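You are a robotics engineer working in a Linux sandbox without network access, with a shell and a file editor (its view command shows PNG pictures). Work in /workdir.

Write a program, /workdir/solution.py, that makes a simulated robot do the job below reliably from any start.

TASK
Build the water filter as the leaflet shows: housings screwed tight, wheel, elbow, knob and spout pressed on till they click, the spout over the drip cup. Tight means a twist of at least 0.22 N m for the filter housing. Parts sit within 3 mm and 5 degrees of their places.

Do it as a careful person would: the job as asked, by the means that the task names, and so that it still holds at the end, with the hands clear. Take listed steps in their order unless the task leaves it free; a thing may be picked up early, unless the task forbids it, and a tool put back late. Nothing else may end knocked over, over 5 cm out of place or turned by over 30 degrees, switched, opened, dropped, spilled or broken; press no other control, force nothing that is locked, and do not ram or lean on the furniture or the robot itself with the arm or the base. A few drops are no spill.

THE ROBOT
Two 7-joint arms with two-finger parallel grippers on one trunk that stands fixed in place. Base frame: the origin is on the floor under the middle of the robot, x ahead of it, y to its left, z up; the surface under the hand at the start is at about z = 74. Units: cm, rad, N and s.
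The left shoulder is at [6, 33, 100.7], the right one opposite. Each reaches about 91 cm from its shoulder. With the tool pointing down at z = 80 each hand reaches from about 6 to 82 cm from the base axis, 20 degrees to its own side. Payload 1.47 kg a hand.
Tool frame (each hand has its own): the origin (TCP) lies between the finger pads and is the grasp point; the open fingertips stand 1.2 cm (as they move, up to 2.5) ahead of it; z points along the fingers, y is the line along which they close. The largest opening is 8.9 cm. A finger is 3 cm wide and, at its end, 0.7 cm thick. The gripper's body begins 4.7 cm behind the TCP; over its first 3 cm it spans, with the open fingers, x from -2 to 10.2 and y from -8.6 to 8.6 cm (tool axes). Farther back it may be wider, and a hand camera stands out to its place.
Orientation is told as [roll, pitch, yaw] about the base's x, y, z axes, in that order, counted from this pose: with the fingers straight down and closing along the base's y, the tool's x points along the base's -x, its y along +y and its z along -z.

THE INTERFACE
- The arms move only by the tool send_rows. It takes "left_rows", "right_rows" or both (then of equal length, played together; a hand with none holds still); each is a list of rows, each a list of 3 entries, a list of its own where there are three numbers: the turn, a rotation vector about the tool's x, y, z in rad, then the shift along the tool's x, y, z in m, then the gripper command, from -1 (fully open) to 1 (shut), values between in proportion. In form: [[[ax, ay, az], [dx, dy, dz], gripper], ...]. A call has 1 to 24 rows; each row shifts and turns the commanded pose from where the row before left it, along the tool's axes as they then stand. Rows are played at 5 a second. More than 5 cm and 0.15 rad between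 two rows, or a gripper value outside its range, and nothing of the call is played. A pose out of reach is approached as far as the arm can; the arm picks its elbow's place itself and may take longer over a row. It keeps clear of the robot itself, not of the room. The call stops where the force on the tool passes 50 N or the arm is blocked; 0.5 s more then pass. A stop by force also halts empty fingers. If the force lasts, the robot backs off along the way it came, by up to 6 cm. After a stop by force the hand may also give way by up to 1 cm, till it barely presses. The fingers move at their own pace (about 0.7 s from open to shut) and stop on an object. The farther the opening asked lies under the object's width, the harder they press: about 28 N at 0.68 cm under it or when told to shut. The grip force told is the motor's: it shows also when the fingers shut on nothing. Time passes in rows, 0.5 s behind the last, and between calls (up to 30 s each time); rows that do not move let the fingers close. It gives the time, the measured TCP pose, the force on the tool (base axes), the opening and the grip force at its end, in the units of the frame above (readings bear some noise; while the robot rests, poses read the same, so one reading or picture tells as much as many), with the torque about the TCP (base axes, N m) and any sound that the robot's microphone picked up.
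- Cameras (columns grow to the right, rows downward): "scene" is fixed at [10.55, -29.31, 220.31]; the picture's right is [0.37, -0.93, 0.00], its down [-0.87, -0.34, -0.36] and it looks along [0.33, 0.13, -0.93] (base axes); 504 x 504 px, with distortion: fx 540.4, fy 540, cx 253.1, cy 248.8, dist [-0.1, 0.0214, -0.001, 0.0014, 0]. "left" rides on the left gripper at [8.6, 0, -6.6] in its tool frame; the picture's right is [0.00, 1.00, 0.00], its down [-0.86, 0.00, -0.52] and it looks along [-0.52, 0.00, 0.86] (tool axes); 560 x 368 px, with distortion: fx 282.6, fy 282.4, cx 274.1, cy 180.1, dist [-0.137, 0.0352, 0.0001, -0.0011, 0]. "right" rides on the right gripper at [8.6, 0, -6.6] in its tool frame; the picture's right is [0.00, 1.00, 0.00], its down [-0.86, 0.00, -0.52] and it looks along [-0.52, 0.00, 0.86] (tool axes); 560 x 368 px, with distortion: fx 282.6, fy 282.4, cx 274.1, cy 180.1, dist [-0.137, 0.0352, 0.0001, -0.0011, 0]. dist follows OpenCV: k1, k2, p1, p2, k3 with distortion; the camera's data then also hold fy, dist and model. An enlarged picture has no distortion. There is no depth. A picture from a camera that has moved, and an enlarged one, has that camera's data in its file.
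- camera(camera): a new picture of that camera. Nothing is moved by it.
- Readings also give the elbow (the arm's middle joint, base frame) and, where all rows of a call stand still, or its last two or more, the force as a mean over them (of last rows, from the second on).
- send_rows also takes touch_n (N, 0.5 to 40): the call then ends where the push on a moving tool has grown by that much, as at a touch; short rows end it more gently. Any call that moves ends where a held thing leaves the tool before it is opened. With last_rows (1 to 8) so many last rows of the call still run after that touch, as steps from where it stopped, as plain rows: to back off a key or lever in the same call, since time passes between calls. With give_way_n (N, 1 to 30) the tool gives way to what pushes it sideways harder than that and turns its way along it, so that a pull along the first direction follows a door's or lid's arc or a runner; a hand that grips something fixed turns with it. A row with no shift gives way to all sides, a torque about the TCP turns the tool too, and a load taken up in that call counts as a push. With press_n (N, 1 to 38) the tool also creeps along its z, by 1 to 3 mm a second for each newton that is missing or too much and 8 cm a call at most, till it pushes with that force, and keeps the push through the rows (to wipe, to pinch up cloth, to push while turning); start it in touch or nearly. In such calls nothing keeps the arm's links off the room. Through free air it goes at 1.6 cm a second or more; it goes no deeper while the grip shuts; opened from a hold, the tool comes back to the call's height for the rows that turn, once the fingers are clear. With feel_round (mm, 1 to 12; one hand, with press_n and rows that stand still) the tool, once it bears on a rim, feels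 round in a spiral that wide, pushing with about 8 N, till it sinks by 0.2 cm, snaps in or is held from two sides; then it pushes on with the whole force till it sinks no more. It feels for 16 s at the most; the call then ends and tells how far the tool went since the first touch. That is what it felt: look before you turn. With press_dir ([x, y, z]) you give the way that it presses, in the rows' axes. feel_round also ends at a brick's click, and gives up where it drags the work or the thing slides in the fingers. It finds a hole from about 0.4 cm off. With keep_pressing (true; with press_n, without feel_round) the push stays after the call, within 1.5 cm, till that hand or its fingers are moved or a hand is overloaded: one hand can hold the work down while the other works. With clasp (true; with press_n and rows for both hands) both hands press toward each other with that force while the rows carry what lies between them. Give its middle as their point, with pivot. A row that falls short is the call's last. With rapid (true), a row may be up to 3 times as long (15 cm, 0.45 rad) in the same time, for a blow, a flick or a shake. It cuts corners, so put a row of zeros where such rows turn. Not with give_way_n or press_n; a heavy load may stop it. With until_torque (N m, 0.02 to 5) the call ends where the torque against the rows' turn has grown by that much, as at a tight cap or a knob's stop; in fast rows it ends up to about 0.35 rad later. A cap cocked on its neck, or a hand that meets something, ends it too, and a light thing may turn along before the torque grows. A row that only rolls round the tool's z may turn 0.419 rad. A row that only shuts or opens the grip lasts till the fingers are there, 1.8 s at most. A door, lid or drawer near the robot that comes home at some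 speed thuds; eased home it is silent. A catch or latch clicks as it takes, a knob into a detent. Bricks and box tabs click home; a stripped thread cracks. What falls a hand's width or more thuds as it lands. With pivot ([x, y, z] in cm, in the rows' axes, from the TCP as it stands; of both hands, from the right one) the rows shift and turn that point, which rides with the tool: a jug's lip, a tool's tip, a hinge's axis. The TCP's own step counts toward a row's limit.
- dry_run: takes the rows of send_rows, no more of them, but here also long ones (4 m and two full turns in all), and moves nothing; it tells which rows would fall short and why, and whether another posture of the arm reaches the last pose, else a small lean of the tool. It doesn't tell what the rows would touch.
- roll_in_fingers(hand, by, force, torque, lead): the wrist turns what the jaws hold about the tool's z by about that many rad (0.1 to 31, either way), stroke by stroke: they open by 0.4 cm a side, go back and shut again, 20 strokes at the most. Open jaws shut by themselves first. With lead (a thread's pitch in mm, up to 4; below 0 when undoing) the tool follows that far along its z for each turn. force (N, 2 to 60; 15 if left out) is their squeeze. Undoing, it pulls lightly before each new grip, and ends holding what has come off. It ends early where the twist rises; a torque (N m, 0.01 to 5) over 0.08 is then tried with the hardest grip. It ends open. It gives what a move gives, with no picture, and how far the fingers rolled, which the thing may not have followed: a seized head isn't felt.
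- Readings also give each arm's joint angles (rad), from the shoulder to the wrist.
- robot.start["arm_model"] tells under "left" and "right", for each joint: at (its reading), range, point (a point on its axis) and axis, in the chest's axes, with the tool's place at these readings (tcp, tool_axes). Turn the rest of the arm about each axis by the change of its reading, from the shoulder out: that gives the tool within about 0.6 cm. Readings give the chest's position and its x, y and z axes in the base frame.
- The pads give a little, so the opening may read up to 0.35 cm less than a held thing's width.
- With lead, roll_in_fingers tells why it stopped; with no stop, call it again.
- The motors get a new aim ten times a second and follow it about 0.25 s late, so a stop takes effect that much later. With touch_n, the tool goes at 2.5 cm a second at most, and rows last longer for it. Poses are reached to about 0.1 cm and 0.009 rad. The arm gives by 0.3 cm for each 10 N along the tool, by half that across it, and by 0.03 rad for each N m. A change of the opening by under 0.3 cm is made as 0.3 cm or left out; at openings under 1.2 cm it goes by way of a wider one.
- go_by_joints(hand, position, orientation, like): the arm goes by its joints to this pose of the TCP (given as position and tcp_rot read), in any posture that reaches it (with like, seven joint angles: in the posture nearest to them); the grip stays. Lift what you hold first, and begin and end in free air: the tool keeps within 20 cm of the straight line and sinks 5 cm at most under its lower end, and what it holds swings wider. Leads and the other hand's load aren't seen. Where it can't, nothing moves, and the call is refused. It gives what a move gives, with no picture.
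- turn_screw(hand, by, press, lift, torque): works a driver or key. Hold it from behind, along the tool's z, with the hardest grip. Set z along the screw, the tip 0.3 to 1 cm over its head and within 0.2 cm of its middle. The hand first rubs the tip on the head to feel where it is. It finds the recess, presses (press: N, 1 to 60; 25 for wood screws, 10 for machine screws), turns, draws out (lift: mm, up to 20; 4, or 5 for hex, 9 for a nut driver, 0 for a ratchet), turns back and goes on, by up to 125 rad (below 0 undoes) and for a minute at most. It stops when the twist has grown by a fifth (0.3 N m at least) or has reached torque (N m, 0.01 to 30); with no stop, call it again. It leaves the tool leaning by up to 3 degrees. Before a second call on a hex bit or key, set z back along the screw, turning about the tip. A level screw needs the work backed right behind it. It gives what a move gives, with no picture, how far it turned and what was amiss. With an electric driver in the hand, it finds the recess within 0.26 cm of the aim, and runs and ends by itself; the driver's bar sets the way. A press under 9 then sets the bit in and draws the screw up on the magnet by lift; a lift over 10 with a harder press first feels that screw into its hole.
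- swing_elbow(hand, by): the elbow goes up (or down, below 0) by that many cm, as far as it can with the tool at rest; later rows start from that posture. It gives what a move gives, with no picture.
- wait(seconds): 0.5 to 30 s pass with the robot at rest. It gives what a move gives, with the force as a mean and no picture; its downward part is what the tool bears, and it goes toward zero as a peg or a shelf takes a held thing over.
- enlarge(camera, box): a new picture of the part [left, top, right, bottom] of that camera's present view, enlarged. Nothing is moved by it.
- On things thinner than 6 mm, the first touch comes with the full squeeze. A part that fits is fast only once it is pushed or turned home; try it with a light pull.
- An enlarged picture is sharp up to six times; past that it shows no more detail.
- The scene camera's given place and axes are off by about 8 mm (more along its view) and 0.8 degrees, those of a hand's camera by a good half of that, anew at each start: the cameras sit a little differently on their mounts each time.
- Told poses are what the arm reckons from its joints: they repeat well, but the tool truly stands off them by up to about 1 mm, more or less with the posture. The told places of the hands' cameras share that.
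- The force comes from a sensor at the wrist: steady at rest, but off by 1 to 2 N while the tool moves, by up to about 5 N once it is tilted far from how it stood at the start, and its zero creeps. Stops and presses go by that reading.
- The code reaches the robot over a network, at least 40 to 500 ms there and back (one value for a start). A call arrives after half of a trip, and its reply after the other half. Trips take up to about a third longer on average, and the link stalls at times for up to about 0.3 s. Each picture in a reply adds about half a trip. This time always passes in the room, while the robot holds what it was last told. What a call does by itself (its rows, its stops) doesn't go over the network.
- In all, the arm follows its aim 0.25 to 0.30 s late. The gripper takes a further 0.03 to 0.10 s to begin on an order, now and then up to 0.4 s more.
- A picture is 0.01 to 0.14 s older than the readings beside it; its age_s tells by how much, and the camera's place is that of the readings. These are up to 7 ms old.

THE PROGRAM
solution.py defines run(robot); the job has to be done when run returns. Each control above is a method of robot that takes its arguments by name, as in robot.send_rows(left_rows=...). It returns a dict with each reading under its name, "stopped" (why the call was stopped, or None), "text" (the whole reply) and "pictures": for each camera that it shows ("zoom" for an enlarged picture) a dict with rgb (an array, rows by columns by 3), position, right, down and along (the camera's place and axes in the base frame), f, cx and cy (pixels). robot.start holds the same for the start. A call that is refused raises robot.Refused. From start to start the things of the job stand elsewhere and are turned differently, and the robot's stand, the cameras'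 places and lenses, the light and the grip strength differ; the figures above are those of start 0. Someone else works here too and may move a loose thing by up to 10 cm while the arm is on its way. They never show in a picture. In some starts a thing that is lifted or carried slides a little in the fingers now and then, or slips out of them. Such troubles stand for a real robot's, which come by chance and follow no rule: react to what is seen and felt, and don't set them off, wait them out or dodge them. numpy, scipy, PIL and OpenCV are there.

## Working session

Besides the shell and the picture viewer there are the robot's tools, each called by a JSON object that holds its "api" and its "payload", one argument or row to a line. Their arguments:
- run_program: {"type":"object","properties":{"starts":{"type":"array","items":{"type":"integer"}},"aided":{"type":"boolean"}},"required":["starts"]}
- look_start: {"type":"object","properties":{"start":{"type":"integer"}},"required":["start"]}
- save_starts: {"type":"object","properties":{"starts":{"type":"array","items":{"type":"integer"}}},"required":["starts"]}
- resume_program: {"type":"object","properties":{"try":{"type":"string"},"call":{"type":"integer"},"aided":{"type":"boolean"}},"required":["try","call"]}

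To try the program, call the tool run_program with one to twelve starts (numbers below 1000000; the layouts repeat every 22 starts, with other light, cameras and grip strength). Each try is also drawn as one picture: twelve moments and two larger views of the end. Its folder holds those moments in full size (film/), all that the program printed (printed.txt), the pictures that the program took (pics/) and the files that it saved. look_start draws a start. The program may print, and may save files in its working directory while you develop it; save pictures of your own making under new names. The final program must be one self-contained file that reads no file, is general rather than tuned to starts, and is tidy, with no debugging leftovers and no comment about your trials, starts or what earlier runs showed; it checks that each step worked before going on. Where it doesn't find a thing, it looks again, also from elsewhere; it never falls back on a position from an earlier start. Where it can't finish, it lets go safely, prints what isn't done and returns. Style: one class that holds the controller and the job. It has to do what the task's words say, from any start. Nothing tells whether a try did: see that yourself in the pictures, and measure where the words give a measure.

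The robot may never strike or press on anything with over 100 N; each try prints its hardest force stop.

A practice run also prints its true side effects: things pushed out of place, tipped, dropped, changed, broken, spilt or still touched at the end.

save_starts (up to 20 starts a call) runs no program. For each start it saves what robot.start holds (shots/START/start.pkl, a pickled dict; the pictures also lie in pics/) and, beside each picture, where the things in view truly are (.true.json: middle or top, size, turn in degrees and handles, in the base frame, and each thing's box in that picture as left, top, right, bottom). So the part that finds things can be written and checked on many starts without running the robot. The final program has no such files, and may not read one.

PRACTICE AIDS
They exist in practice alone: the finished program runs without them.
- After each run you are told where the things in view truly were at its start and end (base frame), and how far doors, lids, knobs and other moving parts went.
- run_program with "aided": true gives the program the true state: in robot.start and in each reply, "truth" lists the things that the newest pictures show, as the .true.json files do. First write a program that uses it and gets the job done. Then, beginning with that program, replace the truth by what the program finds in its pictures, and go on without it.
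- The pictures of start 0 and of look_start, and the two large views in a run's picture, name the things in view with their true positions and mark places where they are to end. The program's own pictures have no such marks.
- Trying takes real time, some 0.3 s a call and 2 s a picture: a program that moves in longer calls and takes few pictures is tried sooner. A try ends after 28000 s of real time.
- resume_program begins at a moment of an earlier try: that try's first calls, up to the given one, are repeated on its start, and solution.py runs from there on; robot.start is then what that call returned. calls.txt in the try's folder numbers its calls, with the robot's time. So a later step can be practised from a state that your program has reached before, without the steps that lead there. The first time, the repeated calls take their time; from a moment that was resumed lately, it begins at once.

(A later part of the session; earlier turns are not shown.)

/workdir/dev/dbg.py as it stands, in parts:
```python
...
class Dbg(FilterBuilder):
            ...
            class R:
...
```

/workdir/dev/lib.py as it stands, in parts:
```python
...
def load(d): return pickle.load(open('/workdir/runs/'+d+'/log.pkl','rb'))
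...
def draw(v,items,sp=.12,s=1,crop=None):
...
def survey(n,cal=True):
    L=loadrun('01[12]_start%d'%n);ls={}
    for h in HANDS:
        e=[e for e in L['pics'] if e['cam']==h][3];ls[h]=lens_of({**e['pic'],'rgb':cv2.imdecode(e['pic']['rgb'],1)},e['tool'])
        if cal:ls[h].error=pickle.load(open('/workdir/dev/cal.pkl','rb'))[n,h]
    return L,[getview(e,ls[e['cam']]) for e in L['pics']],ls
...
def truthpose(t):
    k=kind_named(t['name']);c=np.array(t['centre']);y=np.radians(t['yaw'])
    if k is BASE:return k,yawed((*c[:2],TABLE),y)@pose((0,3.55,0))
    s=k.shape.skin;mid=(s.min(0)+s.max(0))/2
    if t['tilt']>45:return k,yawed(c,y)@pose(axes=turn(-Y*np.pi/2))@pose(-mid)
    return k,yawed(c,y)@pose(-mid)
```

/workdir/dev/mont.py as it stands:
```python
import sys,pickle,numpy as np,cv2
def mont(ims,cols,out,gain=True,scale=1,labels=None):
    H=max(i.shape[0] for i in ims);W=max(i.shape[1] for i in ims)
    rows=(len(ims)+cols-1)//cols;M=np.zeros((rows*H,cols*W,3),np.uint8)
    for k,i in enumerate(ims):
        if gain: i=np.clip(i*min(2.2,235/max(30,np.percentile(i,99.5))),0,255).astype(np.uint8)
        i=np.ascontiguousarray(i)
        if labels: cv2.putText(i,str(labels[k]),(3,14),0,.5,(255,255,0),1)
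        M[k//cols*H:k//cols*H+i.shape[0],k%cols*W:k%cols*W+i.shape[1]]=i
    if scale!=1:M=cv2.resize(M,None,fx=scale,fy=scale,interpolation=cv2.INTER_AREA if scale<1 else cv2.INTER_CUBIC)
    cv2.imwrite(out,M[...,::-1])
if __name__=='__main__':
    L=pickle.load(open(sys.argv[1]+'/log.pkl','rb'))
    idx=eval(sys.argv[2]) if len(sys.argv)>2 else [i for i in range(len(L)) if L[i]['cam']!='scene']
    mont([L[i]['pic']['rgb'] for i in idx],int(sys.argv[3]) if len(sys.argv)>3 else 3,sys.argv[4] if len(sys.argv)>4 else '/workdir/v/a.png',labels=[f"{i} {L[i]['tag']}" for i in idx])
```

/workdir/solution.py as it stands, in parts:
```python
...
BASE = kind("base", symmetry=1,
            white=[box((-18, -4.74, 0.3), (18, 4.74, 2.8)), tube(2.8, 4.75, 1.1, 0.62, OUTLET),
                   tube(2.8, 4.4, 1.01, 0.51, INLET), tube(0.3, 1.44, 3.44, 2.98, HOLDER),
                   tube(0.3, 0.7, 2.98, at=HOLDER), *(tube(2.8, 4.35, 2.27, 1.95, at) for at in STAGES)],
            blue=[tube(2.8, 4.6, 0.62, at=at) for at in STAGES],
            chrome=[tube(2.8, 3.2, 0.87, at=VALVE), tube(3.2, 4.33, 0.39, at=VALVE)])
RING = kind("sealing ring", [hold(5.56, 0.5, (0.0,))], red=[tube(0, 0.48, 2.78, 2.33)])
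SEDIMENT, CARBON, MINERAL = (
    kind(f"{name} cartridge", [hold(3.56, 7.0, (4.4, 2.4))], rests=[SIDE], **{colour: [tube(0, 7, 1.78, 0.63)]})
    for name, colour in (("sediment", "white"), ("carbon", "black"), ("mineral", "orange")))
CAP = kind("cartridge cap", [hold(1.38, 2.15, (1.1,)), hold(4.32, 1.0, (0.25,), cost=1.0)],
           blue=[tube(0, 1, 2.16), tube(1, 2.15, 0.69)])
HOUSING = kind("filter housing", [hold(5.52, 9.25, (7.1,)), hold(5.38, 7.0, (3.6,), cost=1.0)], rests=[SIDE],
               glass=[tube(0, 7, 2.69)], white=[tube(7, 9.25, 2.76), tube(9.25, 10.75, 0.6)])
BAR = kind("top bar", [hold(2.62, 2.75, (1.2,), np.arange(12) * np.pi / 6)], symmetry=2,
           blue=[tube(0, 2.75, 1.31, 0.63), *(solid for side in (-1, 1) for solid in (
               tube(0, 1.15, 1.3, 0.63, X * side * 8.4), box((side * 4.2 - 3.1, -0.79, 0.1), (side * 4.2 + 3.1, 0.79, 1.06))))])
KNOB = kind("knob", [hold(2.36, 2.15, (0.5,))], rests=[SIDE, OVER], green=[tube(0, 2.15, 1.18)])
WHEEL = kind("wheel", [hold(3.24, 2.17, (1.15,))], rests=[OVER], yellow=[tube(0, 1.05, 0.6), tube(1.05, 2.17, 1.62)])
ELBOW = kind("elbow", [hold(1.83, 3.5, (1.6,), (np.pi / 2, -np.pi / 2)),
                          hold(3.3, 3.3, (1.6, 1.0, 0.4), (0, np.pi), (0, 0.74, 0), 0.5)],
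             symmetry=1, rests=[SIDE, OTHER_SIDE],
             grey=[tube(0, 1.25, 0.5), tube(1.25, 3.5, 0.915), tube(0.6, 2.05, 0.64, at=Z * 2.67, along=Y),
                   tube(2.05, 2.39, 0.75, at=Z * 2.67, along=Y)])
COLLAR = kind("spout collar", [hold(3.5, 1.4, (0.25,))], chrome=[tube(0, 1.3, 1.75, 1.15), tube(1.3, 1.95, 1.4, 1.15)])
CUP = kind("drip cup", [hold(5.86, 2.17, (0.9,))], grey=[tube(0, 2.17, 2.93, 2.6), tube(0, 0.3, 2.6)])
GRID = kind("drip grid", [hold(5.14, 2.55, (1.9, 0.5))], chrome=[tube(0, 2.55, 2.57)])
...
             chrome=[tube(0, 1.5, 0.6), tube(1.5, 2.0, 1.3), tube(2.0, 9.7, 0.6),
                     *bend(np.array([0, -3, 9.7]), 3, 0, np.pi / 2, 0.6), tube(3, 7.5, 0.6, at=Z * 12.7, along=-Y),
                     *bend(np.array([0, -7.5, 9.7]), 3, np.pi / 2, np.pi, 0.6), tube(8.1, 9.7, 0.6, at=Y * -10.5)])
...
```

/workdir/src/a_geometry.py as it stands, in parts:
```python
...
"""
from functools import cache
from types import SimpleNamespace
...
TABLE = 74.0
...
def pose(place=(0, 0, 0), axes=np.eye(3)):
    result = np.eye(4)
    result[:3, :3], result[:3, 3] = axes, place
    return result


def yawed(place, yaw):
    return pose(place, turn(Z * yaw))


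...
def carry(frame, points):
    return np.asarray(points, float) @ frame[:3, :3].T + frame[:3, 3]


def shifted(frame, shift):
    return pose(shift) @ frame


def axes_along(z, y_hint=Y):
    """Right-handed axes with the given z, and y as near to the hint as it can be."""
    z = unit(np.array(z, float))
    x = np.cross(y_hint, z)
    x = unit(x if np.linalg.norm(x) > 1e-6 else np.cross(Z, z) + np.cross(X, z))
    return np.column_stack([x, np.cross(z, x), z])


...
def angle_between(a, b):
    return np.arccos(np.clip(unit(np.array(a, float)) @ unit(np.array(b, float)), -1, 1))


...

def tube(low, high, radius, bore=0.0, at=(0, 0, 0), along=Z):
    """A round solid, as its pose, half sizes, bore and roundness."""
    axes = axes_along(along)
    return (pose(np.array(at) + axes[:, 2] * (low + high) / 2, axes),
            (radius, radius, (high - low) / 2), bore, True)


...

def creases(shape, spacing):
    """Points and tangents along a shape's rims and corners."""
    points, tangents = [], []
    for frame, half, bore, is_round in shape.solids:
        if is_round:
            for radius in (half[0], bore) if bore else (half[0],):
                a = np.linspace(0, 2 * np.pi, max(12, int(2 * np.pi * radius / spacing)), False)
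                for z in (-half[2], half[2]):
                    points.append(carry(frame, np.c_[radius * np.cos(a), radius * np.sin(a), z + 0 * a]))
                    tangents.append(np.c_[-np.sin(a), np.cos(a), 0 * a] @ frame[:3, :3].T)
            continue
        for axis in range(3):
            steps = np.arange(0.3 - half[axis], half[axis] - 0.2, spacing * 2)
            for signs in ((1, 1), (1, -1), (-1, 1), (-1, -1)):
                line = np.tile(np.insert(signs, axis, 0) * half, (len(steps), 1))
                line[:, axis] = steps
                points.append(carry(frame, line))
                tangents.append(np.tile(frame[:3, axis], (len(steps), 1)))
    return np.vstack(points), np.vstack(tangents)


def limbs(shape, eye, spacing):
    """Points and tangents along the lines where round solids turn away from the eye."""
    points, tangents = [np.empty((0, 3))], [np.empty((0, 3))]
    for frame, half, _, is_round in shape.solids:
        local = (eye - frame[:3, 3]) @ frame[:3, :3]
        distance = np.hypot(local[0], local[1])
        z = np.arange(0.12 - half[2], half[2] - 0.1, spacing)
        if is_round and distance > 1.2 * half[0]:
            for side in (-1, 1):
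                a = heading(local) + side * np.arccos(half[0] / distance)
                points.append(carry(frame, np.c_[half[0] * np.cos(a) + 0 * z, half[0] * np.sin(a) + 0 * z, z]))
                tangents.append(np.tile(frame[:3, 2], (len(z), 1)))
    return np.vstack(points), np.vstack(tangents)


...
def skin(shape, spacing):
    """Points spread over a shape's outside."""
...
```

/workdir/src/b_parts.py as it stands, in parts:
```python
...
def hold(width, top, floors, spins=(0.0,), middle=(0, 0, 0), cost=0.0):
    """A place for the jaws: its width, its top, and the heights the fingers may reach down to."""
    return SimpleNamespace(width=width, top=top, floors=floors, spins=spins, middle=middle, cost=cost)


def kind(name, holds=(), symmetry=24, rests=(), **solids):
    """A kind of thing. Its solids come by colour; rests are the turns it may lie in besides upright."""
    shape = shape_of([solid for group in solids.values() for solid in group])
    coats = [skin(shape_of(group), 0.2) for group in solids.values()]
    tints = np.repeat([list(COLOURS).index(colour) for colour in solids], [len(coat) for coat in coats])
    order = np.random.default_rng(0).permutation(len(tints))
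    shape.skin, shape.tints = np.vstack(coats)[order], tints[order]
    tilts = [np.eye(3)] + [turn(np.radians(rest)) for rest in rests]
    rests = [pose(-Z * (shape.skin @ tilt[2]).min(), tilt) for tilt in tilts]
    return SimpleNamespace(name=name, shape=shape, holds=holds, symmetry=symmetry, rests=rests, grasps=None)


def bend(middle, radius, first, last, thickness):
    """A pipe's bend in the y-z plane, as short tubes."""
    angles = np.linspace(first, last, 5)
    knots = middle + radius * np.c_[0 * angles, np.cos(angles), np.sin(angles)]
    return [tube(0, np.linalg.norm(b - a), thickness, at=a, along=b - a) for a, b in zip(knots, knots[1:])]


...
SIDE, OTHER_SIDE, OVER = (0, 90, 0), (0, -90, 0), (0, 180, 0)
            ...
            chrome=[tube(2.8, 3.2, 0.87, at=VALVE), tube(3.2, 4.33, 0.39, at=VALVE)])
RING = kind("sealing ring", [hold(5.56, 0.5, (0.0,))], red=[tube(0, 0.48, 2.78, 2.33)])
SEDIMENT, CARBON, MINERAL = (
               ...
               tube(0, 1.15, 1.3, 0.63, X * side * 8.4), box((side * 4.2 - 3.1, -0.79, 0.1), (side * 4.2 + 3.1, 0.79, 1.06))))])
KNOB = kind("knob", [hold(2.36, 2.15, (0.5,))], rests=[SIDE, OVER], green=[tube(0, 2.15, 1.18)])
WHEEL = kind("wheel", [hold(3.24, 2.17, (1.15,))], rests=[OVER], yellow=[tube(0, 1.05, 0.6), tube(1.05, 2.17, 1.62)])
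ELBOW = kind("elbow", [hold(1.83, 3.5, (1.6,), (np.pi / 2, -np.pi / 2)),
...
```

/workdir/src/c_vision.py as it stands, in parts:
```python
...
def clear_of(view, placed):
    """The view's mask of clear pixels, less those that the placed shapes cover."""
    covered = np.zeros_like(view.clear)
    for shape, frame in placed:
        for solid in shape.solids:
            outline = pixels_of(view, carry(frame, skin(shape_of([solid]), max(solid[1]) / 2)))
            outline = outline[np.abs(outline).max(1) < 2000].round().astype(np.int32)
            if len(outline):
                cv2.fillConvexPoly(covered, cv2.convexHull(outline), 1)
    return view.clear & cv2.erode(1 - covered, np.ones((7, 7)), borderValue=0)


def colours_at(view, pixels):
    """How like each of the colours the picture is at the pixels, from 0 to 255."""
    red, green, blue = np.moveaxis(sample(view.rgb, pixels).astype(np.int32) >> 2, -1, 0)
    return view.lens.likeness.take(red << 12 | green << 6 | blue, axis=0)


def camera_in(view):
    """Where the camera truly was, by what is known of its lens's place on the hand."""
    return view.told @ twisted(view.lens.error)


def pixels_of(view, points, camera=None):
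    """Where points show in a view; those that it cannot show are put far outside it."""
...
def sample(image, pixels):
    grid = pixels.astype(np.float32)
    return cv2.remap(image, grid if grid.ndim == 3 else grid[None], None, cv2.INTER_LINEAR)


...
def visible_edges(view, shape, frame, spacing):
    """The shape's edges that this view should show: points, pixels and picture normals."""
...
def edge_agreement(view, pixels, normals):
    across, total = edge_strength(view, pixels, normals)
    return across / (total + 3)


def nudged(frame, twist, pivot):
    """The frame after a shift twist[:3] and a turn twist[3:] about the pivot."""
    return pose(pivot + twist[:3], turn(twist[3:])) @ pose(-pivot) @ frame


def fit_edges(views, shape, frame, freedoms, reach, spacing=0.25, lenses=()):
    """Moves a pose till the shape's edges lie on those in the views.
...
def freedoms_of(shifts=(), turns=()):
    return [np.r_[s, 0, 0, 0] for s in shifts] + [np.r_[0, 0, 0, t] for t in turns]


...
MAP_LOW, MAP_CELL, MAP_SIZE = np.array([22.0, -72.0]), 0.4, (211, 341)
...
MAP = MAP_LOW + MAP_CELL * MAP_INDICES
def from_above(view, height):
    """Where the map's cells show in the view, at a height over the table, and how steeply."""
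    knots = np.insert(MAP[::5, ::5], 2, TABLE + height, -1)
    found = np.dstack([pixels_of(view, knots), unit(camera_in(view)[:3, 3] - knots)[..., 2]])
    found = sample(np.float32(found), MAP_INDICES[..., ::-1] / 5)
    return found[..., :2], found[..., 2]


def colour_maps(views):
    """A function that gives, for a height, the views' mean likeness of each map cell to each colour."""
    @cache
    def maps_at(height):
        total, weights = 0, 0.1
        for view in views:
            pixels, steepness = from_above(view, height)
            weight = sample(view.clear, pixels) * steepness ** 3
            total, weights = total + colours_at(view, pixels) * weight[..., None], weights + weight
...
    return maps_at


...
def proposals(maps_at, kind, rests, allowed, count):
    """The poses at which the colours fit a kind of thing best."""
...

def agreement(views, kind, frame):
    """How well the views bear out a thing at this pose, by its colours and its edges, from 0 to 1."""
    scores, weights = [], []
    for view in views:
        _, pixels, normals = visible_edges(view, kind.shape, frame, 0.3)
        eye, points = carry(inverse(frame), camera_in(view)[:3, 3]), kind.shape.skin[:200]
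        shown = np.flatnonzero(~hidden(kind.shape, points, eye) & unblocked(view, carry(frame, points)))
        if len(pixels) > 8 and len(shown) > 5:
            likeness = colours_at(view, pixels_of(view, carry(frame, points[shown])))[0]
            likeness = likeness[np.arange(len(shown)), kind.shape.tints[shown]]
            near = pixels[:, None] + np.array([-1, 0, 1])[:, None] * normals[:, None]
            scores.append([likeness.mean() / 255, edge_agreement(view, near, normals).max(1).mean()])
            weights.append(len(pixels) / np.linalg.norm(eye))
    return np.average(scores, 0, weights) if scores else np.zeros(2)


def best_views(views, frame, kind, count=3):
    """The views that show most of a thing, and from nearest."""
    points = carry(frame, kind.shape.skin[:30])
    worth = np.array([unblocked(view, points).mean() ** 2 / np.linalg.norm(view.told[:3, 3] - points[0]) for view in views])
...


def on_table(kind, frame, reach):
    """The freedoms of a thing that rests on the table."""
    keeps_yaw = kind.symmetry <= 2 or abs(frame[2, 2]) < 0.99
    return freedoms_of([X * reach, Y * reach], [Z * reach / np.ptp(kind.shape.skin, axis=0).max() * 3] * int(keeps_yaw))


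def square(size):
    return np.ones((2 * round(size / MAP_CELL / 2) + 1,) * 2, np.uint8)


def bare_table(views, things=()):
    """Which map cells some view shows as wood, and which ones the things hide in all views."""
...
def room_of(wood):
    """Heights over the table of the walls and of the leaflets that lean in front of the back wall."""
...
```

```bash
cd /workdir; cat >> src/c_vision.py <<'E'


def searched(views, kind, frame, shifts, turns=(np.zeros(3),)):
    """The pose, among these small changes of it, at which the thing's edges are best borne out."""
    pivot = carry(frame, kind.shape.skin[:200].mean(0))
    scores = np.zeros((len(turns), len(shifts))) - 0.3 * np.linalg.norm(shifts, axis=1)
    for view in views:
        points, _, normals = visible_edges(view, kind.shape, frame, kind.shape.half.max() ** 0.5 / 4)
        if len(points) > 8:
            for index, twist in enumerate(turns):
                turned = carry(nudged(np.eye(4), np.r_[0, 0, 0, twist], pivot), points)
                scores[index] += edge_agreement(view, pixels_of(view, turned[:, None] + shifts), normals).sum(0)
    index, shift = np.unravel_index(scores.argmax(), scores.shape)
    return nudged(frame, np.r_[shifts[shift], turns[index]], pivot)


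def grid_of(reach, step, first=X, second=Y):
    steps = np.arange(-round(reach / step), round(reach / step) + 1) * step
    return np.array([a * first + b * second for a in steps for b in steps if np.hypot(a, b) < reach + step / 2])


def settled(views, kind, frame, reach):
    """The pose near this one at which a thing rests in the views, and how well they bear it out."""
    views = best_views(views, frame, kind)
    step = 0.8 / np.ptp(kind.shape.skin[:200], axis=0).max()
    turns = [Z * step * count for count in range(-2, 3)] if kind.symmetry <= 2 or abs(frame[2, 2]) < 0.99 else [0 * Z]
    frame = searched(views, kind, frame, grid_of(reach, 0.25), turns)
    freedoms = freedoms_of([0.3 * X, 0.3 * Y], [Z * step] * (len(turns) > 1))
    frame = fit_edges(views, kind.shape, frame, freedoms, 0.25, kind.shape.half.max() ** 0.5 / 6)[0]
    colour, edges = agreement(views, kind, frame)
    return frame, min(colour / 0.35, 1) * edges


def footprints(things, margin):
    """The map cells that the things stand over, or within the margin of."""
    covered = np.zeros(MAP_SIZE, np.uint8)
    for thing in things:
        cells = np.round((carry(thing.frame, thing.kind.shape.skin)[:, :2] - MAP_LOW) / MAP_CELL).astype(int)
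        covered[tuple(cells.clip(0, np.subtract(MAP_SIZE, 1)).T)] = 1
    return cv2.dilate(covered, square(2 * margin)) > 0
E
python - <<'E'
v=open('/workdir/src/c_vision.py').read()
a=v.index('def on_table');b=v.index('def square');v=v[:a]+v[b:]
open('/workdir/src/c_vision.py','w').write(v)
E
cat > dev/t6.py <<'E'
from lib import *
NUM={RING.name:3,CAP.name:3,HOUSING.name:3}
out={};ORDER=[BASE,BAR,RING,CAP,MINERAL,KNOB,WHEEL,HOUSING,CUP,SEDIMENT,CARBON,GRID,COLLAR,ELBOW,SPOUT]
for n in eval(sys.argv[1]):
    L,V,ls=survey(n);t=time.time();M=colour_maps(V[:5]+V[7:12]);H=room_of(bare_table(V)[0]);things=[]
    for k in ORDER:
        rests=k.rests[1:] if k is ELBOW else k.rests if k is HOUSING else k.rests[:1]
        if k is RING:rests=[pose(Z*1.22)]
        if k is SPOUT:rests=[pose(Z*.9)]
        allowed=(cv2.dilate(np.uint8(H>0),square(2))==0)&(MAP[...,0]>28)&(MAP[...,1]<46)
        if k is not SPOUT: allowed&=~footprints(things,.8)
        c=NUM.get(k.name,1);R=[settled(V,k,F,1.25) for F,sc in proposals(M,k,rests,allowed,2*c+6)]
        K=[]
        for i in np.argsort([-r[1] for r in R]):
            r=R[i]
            if all(np.linalg.norm(carry(r[0],k.shape.skin.mean(0))-carry(q[0],k.shape.skin.mean(0)))>4 for q in K):K.append((*r,i))
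        out[n,k.name]=K;things+=[SimpleNamespace(kind=k,frame=r[0]) for r in K[:c]]
        for v in V:v.blockers=[(t_.kind.shape,t_.frame) for t_ in things]
    print(n,'%.1f'%(time.time()-t),end='; ')
pickle.dump(out,open('det.pkl','wb'));print()
for k in ORDER:
    c=NUM.get(k.name,1);o=[]
    for n in eval(sys.argv[1]):
        K=out[n,k.name]+[(0,0,0)]*4;o.append('%02d/%02d:%d'%(100*K[c-1][1],100*K[c][1],max(r[2] for r in K[:c])))
    print('%-6s'%k.name[:6],*o)
E
cd dev; python t6.py "range(22,42)"
```

```text
22 6.8; 23 6.8; 24 6.9; 25 6.6; 26 6.8; 27 6.6; 28 6.6; 29 6.2; 30 6.7; 31 6.5; 32 6.4; 33 6.6; 34 6.8; 35 6.3; 36 6.5; 37 7.1; 38 7.5; 39 7.3; 40 7.3; 41 7.0; 
base   72/38:0 71/37:0 73/37:0 68/36:0 72/41:0 75/37:0 69/34:0 70/36:0 68/36:0 67/35:0 72/40:0 70/35:0 71/36:0 71/42:0 70/41:0 69/45:0 71/38:0 71/39:0 68/38:0 72/36:0
top ba 79/32:0 76/28:0 77/31:0 76/32:0 77/36:0 78/33:0 73/31:0 78/27:0 77/31:0 69/31:0 77/26:0 75/29:0 66/24:0 77/25:0 78/32:0 79/28:0 80/34:0 76/32:0 73/23:0 75/26:0
sealin 79/05:2 77/11:2 78/05:2 78/04:2 74/05:2 69/06:2 81/09:2 78/10:2 79/05:2 74/04:2 81/06:2 78/05:2 77/07:2 77/08:2 75/02:2 79/06:2 81/02:2 76/09:2 75/06:2 78/04:2
cartri 55/06:2 62/09:2 69/07:2 74/10:2 73/09:2 66/07:2 71/13:2 67/07:2 67/07:2 69/08:2 71/08:2 69/09:2 69/10:2 71/13:2 70/12:2 65/11:2 74/11:2 71/06:2 13/12:2 68/11:2
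minera 76/00:0 68/02:0 72/00:0 67/00:0 72/01:0 62/00:0 73/02:0 79/00:0 71/00:0 64/00:0 74/00:0 69/00:0 70/00:0 72/00:0 67/00:0 68/00:0 75/00:0 70/00:0 54/00:0 72/05:0
knob   74/03:0 66/11:0 78/00:0 67/00:0 72/00:0 70/00:0 71/00:0 73/00:0 70/00:0 74/00:0 71/00:0 72/09:0 72/00:0 81/00:0 62/00:0 76/00:0 78/00:0 71/09:0 79/06:0 68/00:0
wheel  83/00:0 32/00:0 88/00:0 88/00:0 84/00:0 81/00:0 73/00:0 81/00:0 91/00:0 86/00:0 77/00:0 55/00:0 71/00:0 87/00:0 83/00:0 89/00:0 88/00:0 77/00:0 71/00:0 86/00:0
filter 63/17:4 13/11:10 60/11:3 52/14:11 58/15:8 61/09:9 54/14:7 55/12:8 14/13:8 56/13:7 13/07:8 59/12:5 49/13:2 62/17:10 53/11:2 61/17:11 59/16:9 59/11:9 53/14:4 59/12:2
drip c 73/23:0 73/29:0 75/31:0 75/23:0 72/25:0 78/27:0 85/31:0 72/21:0 66/28:0 72/26:0 78/24:0 77/31:0 75/27:0 78/26:0 77/25:0 75/30:0 79/28:0 75/32:0 79/29:0 82/27:0
sedime 85/11:1 26/06:5 72/21:3 06/04:1 73/20:2 03/02:2 83/09:1 78/15:1 86/04:5 72/16:5 81/17:4 86/09:0 88/30:0 82/12:5 79/17:2 75/07:0 78/13:2 80/27:0 76/14:0 10/05:1
carbon 82/17:2 85/21:2 41/14:2 17/13:2 81/16:2 86/16:0 81/17:0 81/13:0 80/20:0 28/17:0 77/18:0 26/23:1 18/17:1 88/18:0 77/24:0 81/22:2 88/21:1 80/26:1 71/18:2 32/17:0
drip g 68/41:0 39/34:2 69/29:0 71/36:0 71/32:0 81/33:0 84/32:0 70/33:0 78/35:0 69/24:0 75/42:0 75/37:0 78/31:0 76/33:0 80/31:0 73/33:0 54/33:0 76/39:0 78/36:0 80/35:0
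spout  76/33:0 81/34:0 79/34:0 83/41:0 83/41:0 81/38:0 82/28:0 75/37:0 79/37:0 73/38:0 81/41:0 76/36:0 73/36:0 75/38:0 78/40:0 86/37:0 76/34:0 74/39:0 81/34:0 84/39:0
elbow  45/18:0 27/16:0 45/18:0 44/11:0 40/17:0 19/17:0 34/19:0 43/13:0 41/18:0 36/06:0 41/14:0 44/21:0 41/17:0 16/16:0 39/19:0 44/17:0 41/16:0 22/18:5 47/14:0 21/11:0
spout  16/16:6 17/05:7 47/15:3 47/14:3 14/12:7 42/12:5 42/15:2 42/18:2 12/12:6 14/09:5 11/09:7 11/08:6 45/09:3 41/17:7 41/16:7 50/17:1 16/16:5 07/05:7 40/10:7 47/16:2
```

```bash
cd /workdir/dev; cat > t9.py <<'E'
from lib import *
D=pickle.load(open('det.pkl','rb'));ims=[]
for n in (23,27,35,39,41,22):
    L,V,ls=survey(n)
    for i in (1,):
        im=draw(V[i],[(k.shape,D[n,k.name][0][0]) for k in (ELBOW,SPOUT,WHEEL)],.4,1);ims.append(im)
mont(ims,2,'../v/a.png',gain=False,labels=(23,27,35,39,41,22))
E
python t9.py
```

```text
(no output)
```

View /workdir/v/a.png

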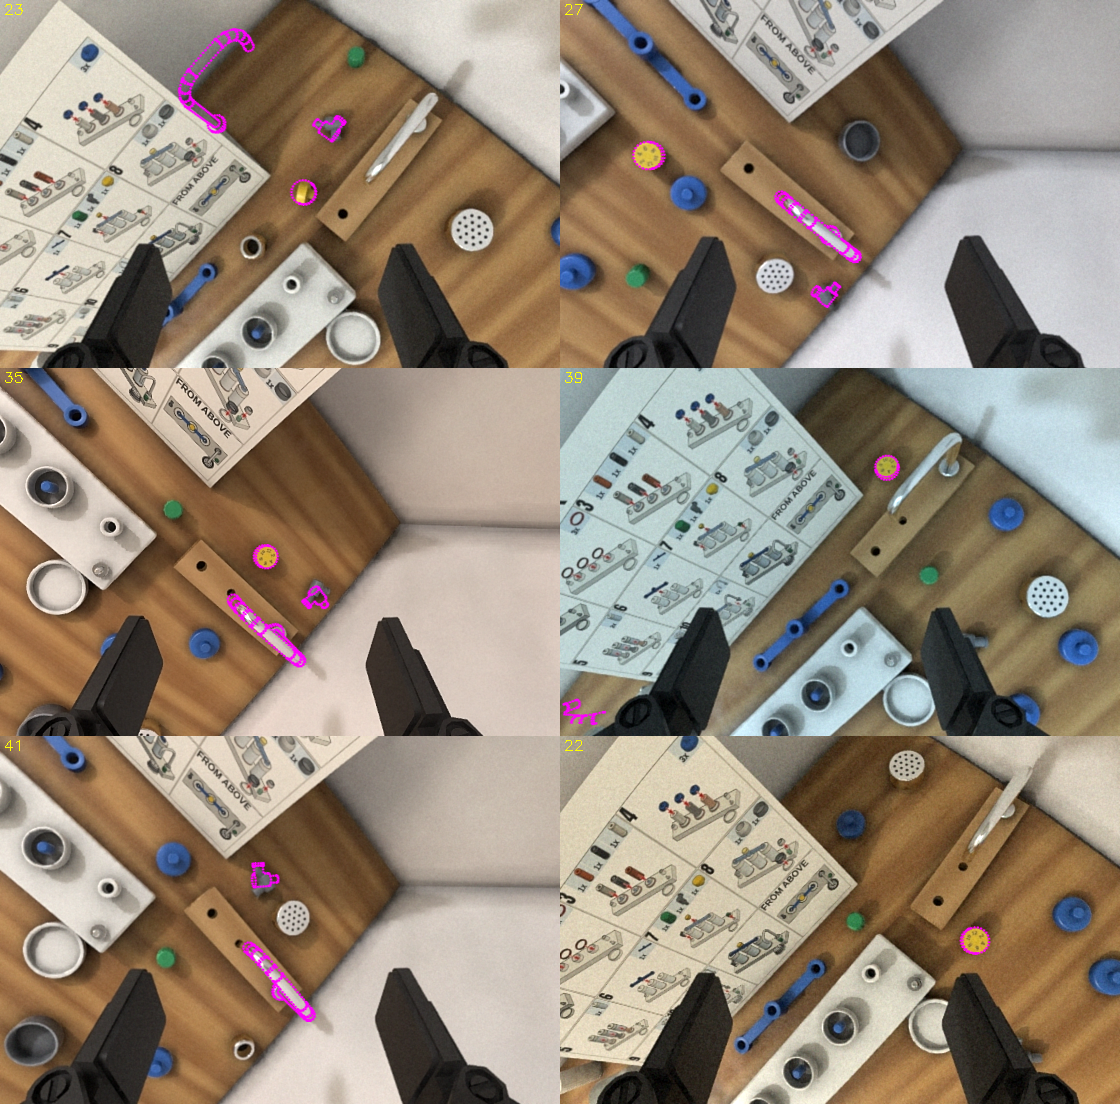

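```bash
cd /workdir; python - <<'E'
s=open('/workdir/src/a_geometry.py').read()
a=s.index('def tube');b=s.index('def creases')
s=s[:a]+'''Solid = namedtuple("Solid", "frame half bore is_round has_rims")


def tube(low, high, radius, bore=0.0, at=(0, 0, 0), along=Z, has_rims=True):
    axes = axes_along(along)
    return Solid(pose(np.array(at) + axes[:, 2] * (low + high) / 2, axes),
                 np.array([radius, radius, (high - low) / 2]), bore, True, has_rims)


def box(low, high, frame=np.eye(4)):
    low, high = np.array(low, float), np.array(high, float)
    return Solid(frame @ pose((low + high) / 2), (high - low) / 2, 0.0, False, True)


def shape_of(solids):
    """Packs solids into arrays."""
    frames, half, bore, is_round, _ = (np.array(column) for column in zip(*solids))
    return SimpleNamespace(solids=solids, frames=frames, half=half, bore=bore, is_round=is_round, creases={})


'''+s[b:]
s=s.replace('''    for frame, half, bore, is_round in shape.solids:
        if is_round:
            for radius in (half[0], bore) if bore else (half[0],):''','''    for frame, half, bore, is_round, has_rims in shape.solids:
        if is_round:
            for radius in (r for r in (half[0], bore) if r and has_rims):''')
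s=s.replace('for frame, half, _, is_round in shape.solids','for frame, half, _, is_round, _ in shape.solids').replace('for frame, half, bore, is_round in shape.solids','for frame, half, bore, is_round, _ in shape.solids')
s=s.replace('from functools','from collections import namedtuple\nfrom functools')
open('/workdir/src/a_geometry.py','w').write(s)
s=open('/workdir/src/b_parts.py').read()
s=s.replace('symmetry=24, rests=(), **solids','symmetry=24, rests=(), raised=0.0, **solids')
s=s.replace('for tilt in tilts]\n','for tilt in tilts] + [pose(Z * raised)] * (raised > 0)\n')
s=s.replace('at=a, along=b - a)','at=a, along=b - a, has_rims=False)')
s=s.replace('[hold(5.56, 0.5, (0.0,))], red','[hold(5.56, 0.5, (0.0,))], raised=1.22, red').replace('rests=[OVER], yellow','rests=[SIDE, OVER], yellow')
s=s.replace('rests=[SIDE, OVER], green','rests=[SIDE], green')
a=s.index('SPOUT = ')
s=s[:a]+'''SPOUT = kind("spout", [hold(1.2, 12.0, (9.0,), (np.pi / 2, -np.pi / 2))], symmetry=1, raised=0.9,
             chrome=[tube(0, 1.5, 0.6), tube(1.5, 2.0, 1.3), tube(2.0, 9.7, 0.6, has_rims=False),
                     *bend(np.array([0, -3, 9.7]), 3, 0, np.pi / 2, 0.6),
                     tube(3, 7.5, 0.6, at=Z * 12.7, along=-Y, has_rims=False),
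                     *bend(np.array([0, -7.5, 9.7]), 3, np.pi / 2, np.pi, 0.6),
                     tube(8.1, 9.7, 0.6, at=Y * -10.5, has_rims=False)])
del ELBOW.rests[0], SPOUT.rests[0]
'''
open('/workdir/src/b_parts.py','w').write(s)
v=open('/workdir/src/c_vision.py').read()
a=v.index('def colour_maps');b=v.index('def agreement')
v=v[:a]+'''def map_cells(points):
    cells = np.round((points[..., :2] - MAP_LOW) / MAP_CELL).astype(int).clip(0, np.subtract(MAP_SIZE, 1))
    return cells[..., 0], cells[..., 1]


def unexplained(view, things, room):
    """The view's mask of pixels that show neither fingers, nor known things, nor the room."""
    rows, columns = view.clear.shape
    pixels = np.moveaxis(np.mgrid[2:columns:4, 2:rows:4], 0, -1).swapaxes(0, 1)
    rays = cv2.undistortPoints(((pixels - view.middle) / view.focal).reshape(-1, 1, 2), np.eye(3), np.array(view.dist))
    camera = camera_in(view)
    rays = np.insert(rays.reshape(pixels.shape), 2, 1, -1) @ camera[:3, :3].T
    open_table = room[map_cells(camera[:3, 3] + rays * (TABLE - camera[2, 3]) / rays[..., 2:].clip(None, -0.01))] == 0
    open_table = cv2.resize(np.uint8(open_table), (columns, rows), interpolation=cv2.INTER_NEAREST)
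    return open_table & clear_of(view, [(thing.kind.shape, thing.frame) for thing in things])


def colour_maps(views, things, room):
    """A function that gives, for a height, the views' mean likeness of each map cell to each colour."""
    masks = [unexplained(view, things, room) for view in views]

    @cache
    def maps_at(height):
        total, weights = 0, 0.15
        for view, mask in zip(views, masks):
            pixels, steepness = from_above(view, height)
            weight = sample(mask, pixels) * steepness ** 3
            total, weights = total + colours_at(view, pixels) * weight[..., None], weights + weight
        return np.moveaxis(total / weights[..., None], -1, 0).astype(np.uint8, order="C")
    return maps_at


def template_of(kind, rest):
    """Points on a resting thing's top and underside, and points round it, with colours and weights."""
    points = carry(rest, kind.shape.skin)
    order = np.argsort(points[:, 2])
    low = points[:, :2].min(0) - 2
    cells = np.round((points[:, :2] - low) / 0.25).astype(int)
    top, bottom = np.full((2, *cells.max(0) + 9), -1)
    top[tuple(cells[order].T)], bottom[tuple(cells[order[::-1]].T)] = order, order[::-1]
    inside, outside = (0.25 * cv2.distanceTransform(np.uint8(mask), cv2.DIST_L2, 3) for mask in (top >= 0, top < 0))
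    shuffled, core = np.random.default_rng(0).permutation, inside >= min(0.45, inside.max())
    own = shuffled(np.r_[top[core], top[core], bottom[core]])[:int(14 + 1.2 * core.sum() ** 0.5)]
    around = low + 0.25 * shuffled(np.argwhere((outside > 0.7) & (outside < 1.3)))[:len(own)]
    return (np.vstack([points[own], np.c_[around, points[own, 2]]]), np.tile(kind.shape.tints[own], 2),
            np.repeat([1, -0.7], len(own)) / len(own))


def is_round(kind, frame):
    return kind.symmetry > 2 and abs(frame[2, 2]) > 0.99


def proposals(maps_at, kind, allowed):
    """For each spot where the colours fit a kind of thing, best first: its cell and likely poses."""
    scores, poses = [], []
    for rest in kind.rests:
        points, tints, weights = template_of(kind, rest)
        middle = points[weights > 0].mean(0) * [1, 1, 0]
        sector = 2 * np.pi / (kind.symmetry if rest[2, 2] > 0.99 else 1)
        step = np.clip(2.6 / np.ptp(points, axis=0).max(), 0.07, 0.4)
        for yaw in [0] if is_round(kind, rest) else np.arange(0, sector, step):
            placing = yawed((0, 0, 0), yaw) @ pose(-middle)
            corners = 60 - np.round(carry(placing, points)[:, :2] / MAP_CELL).astype(int)
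            score = np.zeros(np.add(MAP_SIZE, 120), np.float32)
            for (x, y), height, tint, weight in zip(corners, points[:, 2], tints, np.float32(weights)):
                score[x:x + MAP_SIZE[0], y:y + MAP_SIZE[1]] += maps_at(round(height))[tint] * weight
            scores.append(np.uint8(score[60:-60, 60:-60].clip(0)))
            poses.append(placing @ rest)
    scores = np.array(scores)
    best = cv2.blur(np.float32(scores.max(0)), (2, 2))
    peaks = np.argwhere((best == cv2.dilate(best, square(3))) & allowed & (best > 10))
    for x, y in sorted(peaks, key=lambda cell: -best[tuple(cell)]):
        chosen = []
        for index in np.argsort(-scores[:, max(x - 1, 0):x + 2, max(y - 1, 0):y + 2].max((1, 2)).astype(int)):
            frame = shifted(poses[index], (*MAP[x, y], TABLE))
            if len(chosen) < 8 and all(np.abs(frame - other)[:3].max() > 0.55 for other in chosen):
                chosen.append(frame)
        yield (x, y), chosen


'''+v[b:]
a=v.index('def searched')
v=v[:a]+'''def searched(views, kind, frame, shifts, turns):
    """The pose, among these small changes of it, at which the thing's edges are best borne out; and how well."""
    pivot = carry(frame, kind.shape.skin[:200].mean(0))
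    scores, count = np.zeros((len(turns), len(shifts))) - 0.3 * np.linalg.norm(shifts, axis=1), 20
    for view in views:
        points, pixels, normals = visible_edges(view, kind.shape, frame, kind.shape.half.max() ** 0.5 / 4)
        if len(points) > 8:
            moves = pixels_of(view, points.mean(0) + shifts) - pixels_of(view, points.mean(0))
            count += len(points)
            for index, twist in enumerate(turns):
                turned = pixels_of(view, carry(nudged(np.eye(4), np.r_[0, 0, 0, twist], pivot), points))
                scores[index] += edge_agreement(view, turned[:, None] + moves, normals).sum(0)
    index, shift = np.unravel_index(scores.argmax(), scores.shape)
    return nudged(frame, np.r_[shifts[shift], turns[index]], pivot), scores.max() / count


def grid_of(reach, step, first=X, second=Y):
    steps = np.arange(-round(reach / step), round(reach / step) + 1) * step
    return np.array([a * first + b * second for a in steps for b in steps if np.hypot(a, b) < reach + step / 2])


def settled(views, kind, frames, reach):
    """The pose, near one of these, at which a thing rests in the views; and how well they bear it out."""
    views, shifts = best_views(views, frames[0], kind), grid_of(reach, 0.25)
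    step = min(0.8 / np.ptp(kind.shape.skin[:200], axis=0).max(), 0.14)
    rough = [searched(views, kind, frame, shifts, np.outer([0] if is_round(kind, frame) else range(-2, 3), Z * step))
             for frame in frames]
    fits = []
    for frame, _ in sorted(rough, key=lambda pair: -pair[1])[:2]:
        freedoms = freedoms_of([0.3 * X, 0.3 * Y], [] if is_round(kind, frame) else [Z * step])
        frame = fit_edges(views, kind.shape, frame, freedoms, 0.25, kind.shape.half.max() ** 0.5 / 6)[0]
        fits.append((frame, agreement(views, kind, frame)))
    return max(fits, key=lambda pair: pair[1])


def footprints(things, margin):
    """The map cells that the things stand over, or within the margin of."""
    covered = np.zeros(MAP_SIZE, np.uint8)
    for thing in things:
        covered[map_cells(carry(thing.frame, thing.kind.shape.skin))] = 1
    return cv2.dilate(covered, square(2 * margin)) > 0


SURE, LIKELY = 0.5, 0.28


def find(views, maps_at, kind, count, allowed):
    """Up to count things of a kind that the views show, the surest first."""
    tried, taken = [], ~allowed
    for cell, frames in proposals(maps_at, kind, allowed):
        if taken[cell]:
            continue
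        frame, score = settled(views, kind, frames, 1.25)
        tried.append(SimpleNamespace(kind=kind, frame=frame, score=score, cell=cell))
        if score > SURE:
            taken = taken | footprints(tried[-1:], 1.2)
        if sum(thing.score > SURE for thing in tried) == count or len(tried) == 2 * count + 5:
            break
    found = []
    for thing in sorted(tried, key=lambda thing: -thing.score):
        if thing.score > LIKELY and not (footprints([thing], 0) & footprints(found, 0)).sum() > 20:
            found.append(thing)
    return found[:count]
'''
v=v.replace('''    return np.average(scores, 0, weights) if scores else np.zeros(2)''','''    colour, edges = np.average(scores, 0, weights) if scores else (0, 0)
    return min(colour / 0.35, 1) * edges''').replace('max(solid[1])','solid.half.max()')
open('/workdir/src/c_vision.py','w').write(v)
E
cat > dev/t6.py <<'E'
from lib import *
NUM={RING.name:3,CAP.name:3,HOUSING.name:3};LIKELY=0
out={};ST=[[BASE],[BAR,RING,CAP,MINERAL,KNOB,WHEEL,HOUSING],[CUP,SEDIMENT,CARBON,GRID,COLLAR],[ELBOW,SPOUT]]
for n in eval(sys.argv[1]):
    L,V,ls=survey(n);t=time.time();H=room_of(bare_table(V)[0]);things=[]
    for st in ST:
      M=colour_maps(V[:5]+V[7:12],things,H)
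      for k in st:
        allowed=(H==0)&(MAP[...,0]>28)
        if k is not SPOUT: allowed&=~footprints(things,.4)
        K=find(V,M,k,NUM.get(k.name,1),allowed);out[n,k.name]=[(a.frame,a.score) for a in K];things+=K
        for v in V:v.blockers=[(t_.kind.shape,t_.frame) for t_ in things]
    print(n,'%.1f'%(time.time()-t),end='; ')
    for tr in L['truth']:
        try:k,F=truthpose(tr)
        except IndexError:continue
        m=k.shape.skin.mean(0);e=min([np.linalg.norm(carry(f,m)-carry(F,m))+3*angle_between(f[:3,2],F[:3,2]) for f,_ in out[n,k.name]]+[99])
        if e>.6 and k not in(ELBOW,SPOUT):print('MISS',k.name,round(e,1),tr['centre'],end=' ')
pickle.dump(out,open('det%s.pkl'%sys.argv[2],'wb'));print()
for k in sum(ST,[]):
    print('%-6s'%k.name[:6],*['%02d%s'%(100*out[n,k.name][-1][1],'' if abs(out[n,k.name][-1][0][2,2]-1)<.01 else '/') if len(out[n,k.name])==NUM.get(k.name,1) else '--' for n in eval(sys.argv[1])])
E
cd dev; python t6.py "range(22,32)" a > a.txt & python t6.py "range(32,42)" b; wait; cat a.txt
```

```text
32 5.7; MISS carbon cartridge 99 [72.2, 36.3, 77.5] 33 5.5; MISS carbon cartridge 60.9 [40.0, -7.5, 77.5] 34 6.7; MISS carbon cartridge 7.4 [39.0, 16.1, 77.5] 35 5.8; MISS carbon cartridge 7.4 [38.2, 30.2, 77.5] 36 5.2; 37 5.3; 38 5.4; MISS drip grid 94.3 [45.6, -47.0, 75.3] 39 5.1; 40 5.2; MISS spout collar 0.6 [85.6, -39.0, 75.0] 41 5.4; 
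base   72 70 75 71 71 69 74 71 64 72
top ba 77 75 66 77 78 79 79 76 73 75
sealin 81 78 76 77 75 80 81 76 75 78
cartri 71 69 69 71 70 65 74 71 49 68
minera 74 74 70 72 67 72 75 70 54 72
knob   72 72 72 71 62 76 78 71 79 68
wheel  77 55 71 87 83 89 88 77 71 86
filter 61/ 59/ 49/ 62/ 54/ 61/ 59/ 59/ 53/ 59/
drip c 78 77 75 78 77 75 83 75 79 82
sedime 81 86 88 82 79 75 78 80 76 75
carbon -- 35/ 32/ 39/ 77 81 89 80 72 86
drip g 76 75 78 76 79 83 30 76 78 80
spout  79 76 76 75 72 86 76 71 81 84
elbow  41/ 44/ 41/ 47/ 39/ 48/ 41/ 44/ 47/ 39/
spout  69 60 64 63 64 71 72 61 57 73
22 6.3; 23 5.0; 24 5.6; MISS carbon cartridge 99 [48.5, 10.9, 77.5] 25 5.7; MISS carbon cartridge 7.4 [37.7, 8.1, 77.5] 26 5.8; MISS carbon cartridge 99 [42.3, 12.5, 77.5] 27 6.3; MISS carbon cartridge 99 [46.8, 17.0, 77.5] 28 6.1; MISS carbon cartridge 99 [63.0, 31.4, 77.5] 29 5.8; MISS sediment cartridge 29.1 [91.3, 37.0, 77.5] 30 5.2; 31 5.3; 
base   72 68 73 68 72 75 68 71 68 65
top ba 79 76 77 76 77 78 76 78 77 69
sealin 79 76 78 76 76 69 81 78 79 74
cartri 55 66 69 74 73 66 71 67 67 69
minera 76 69 67 67 72 62 73 79 71 64
knob   74 66 78 67 72 70 71 73 70 74
wheel  83 68/ 88 88 84 77 73 81 91 86
filter 63/ 61/ 60/ 52/ 58/ 61/ 52/ 55/ 58/ 56/
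drip c 73 75 77 79 72 78 85 72 65 72
sedime 85 81 72 85 74 73 83 41/ 81 73
carbon 82 85 -- 36/ -- -- -- 81 80 85
drip g 68 78 69 71 73 81 84 70 79 69
spout  76 81 79 84 83 81 83 75 78 73
elbow  39/ 33/ 44/ 44/ 41/ 44/ 36/ 43/ 41/ 36/
spout  44 62 68 71 69 66 65 63 70 67
```

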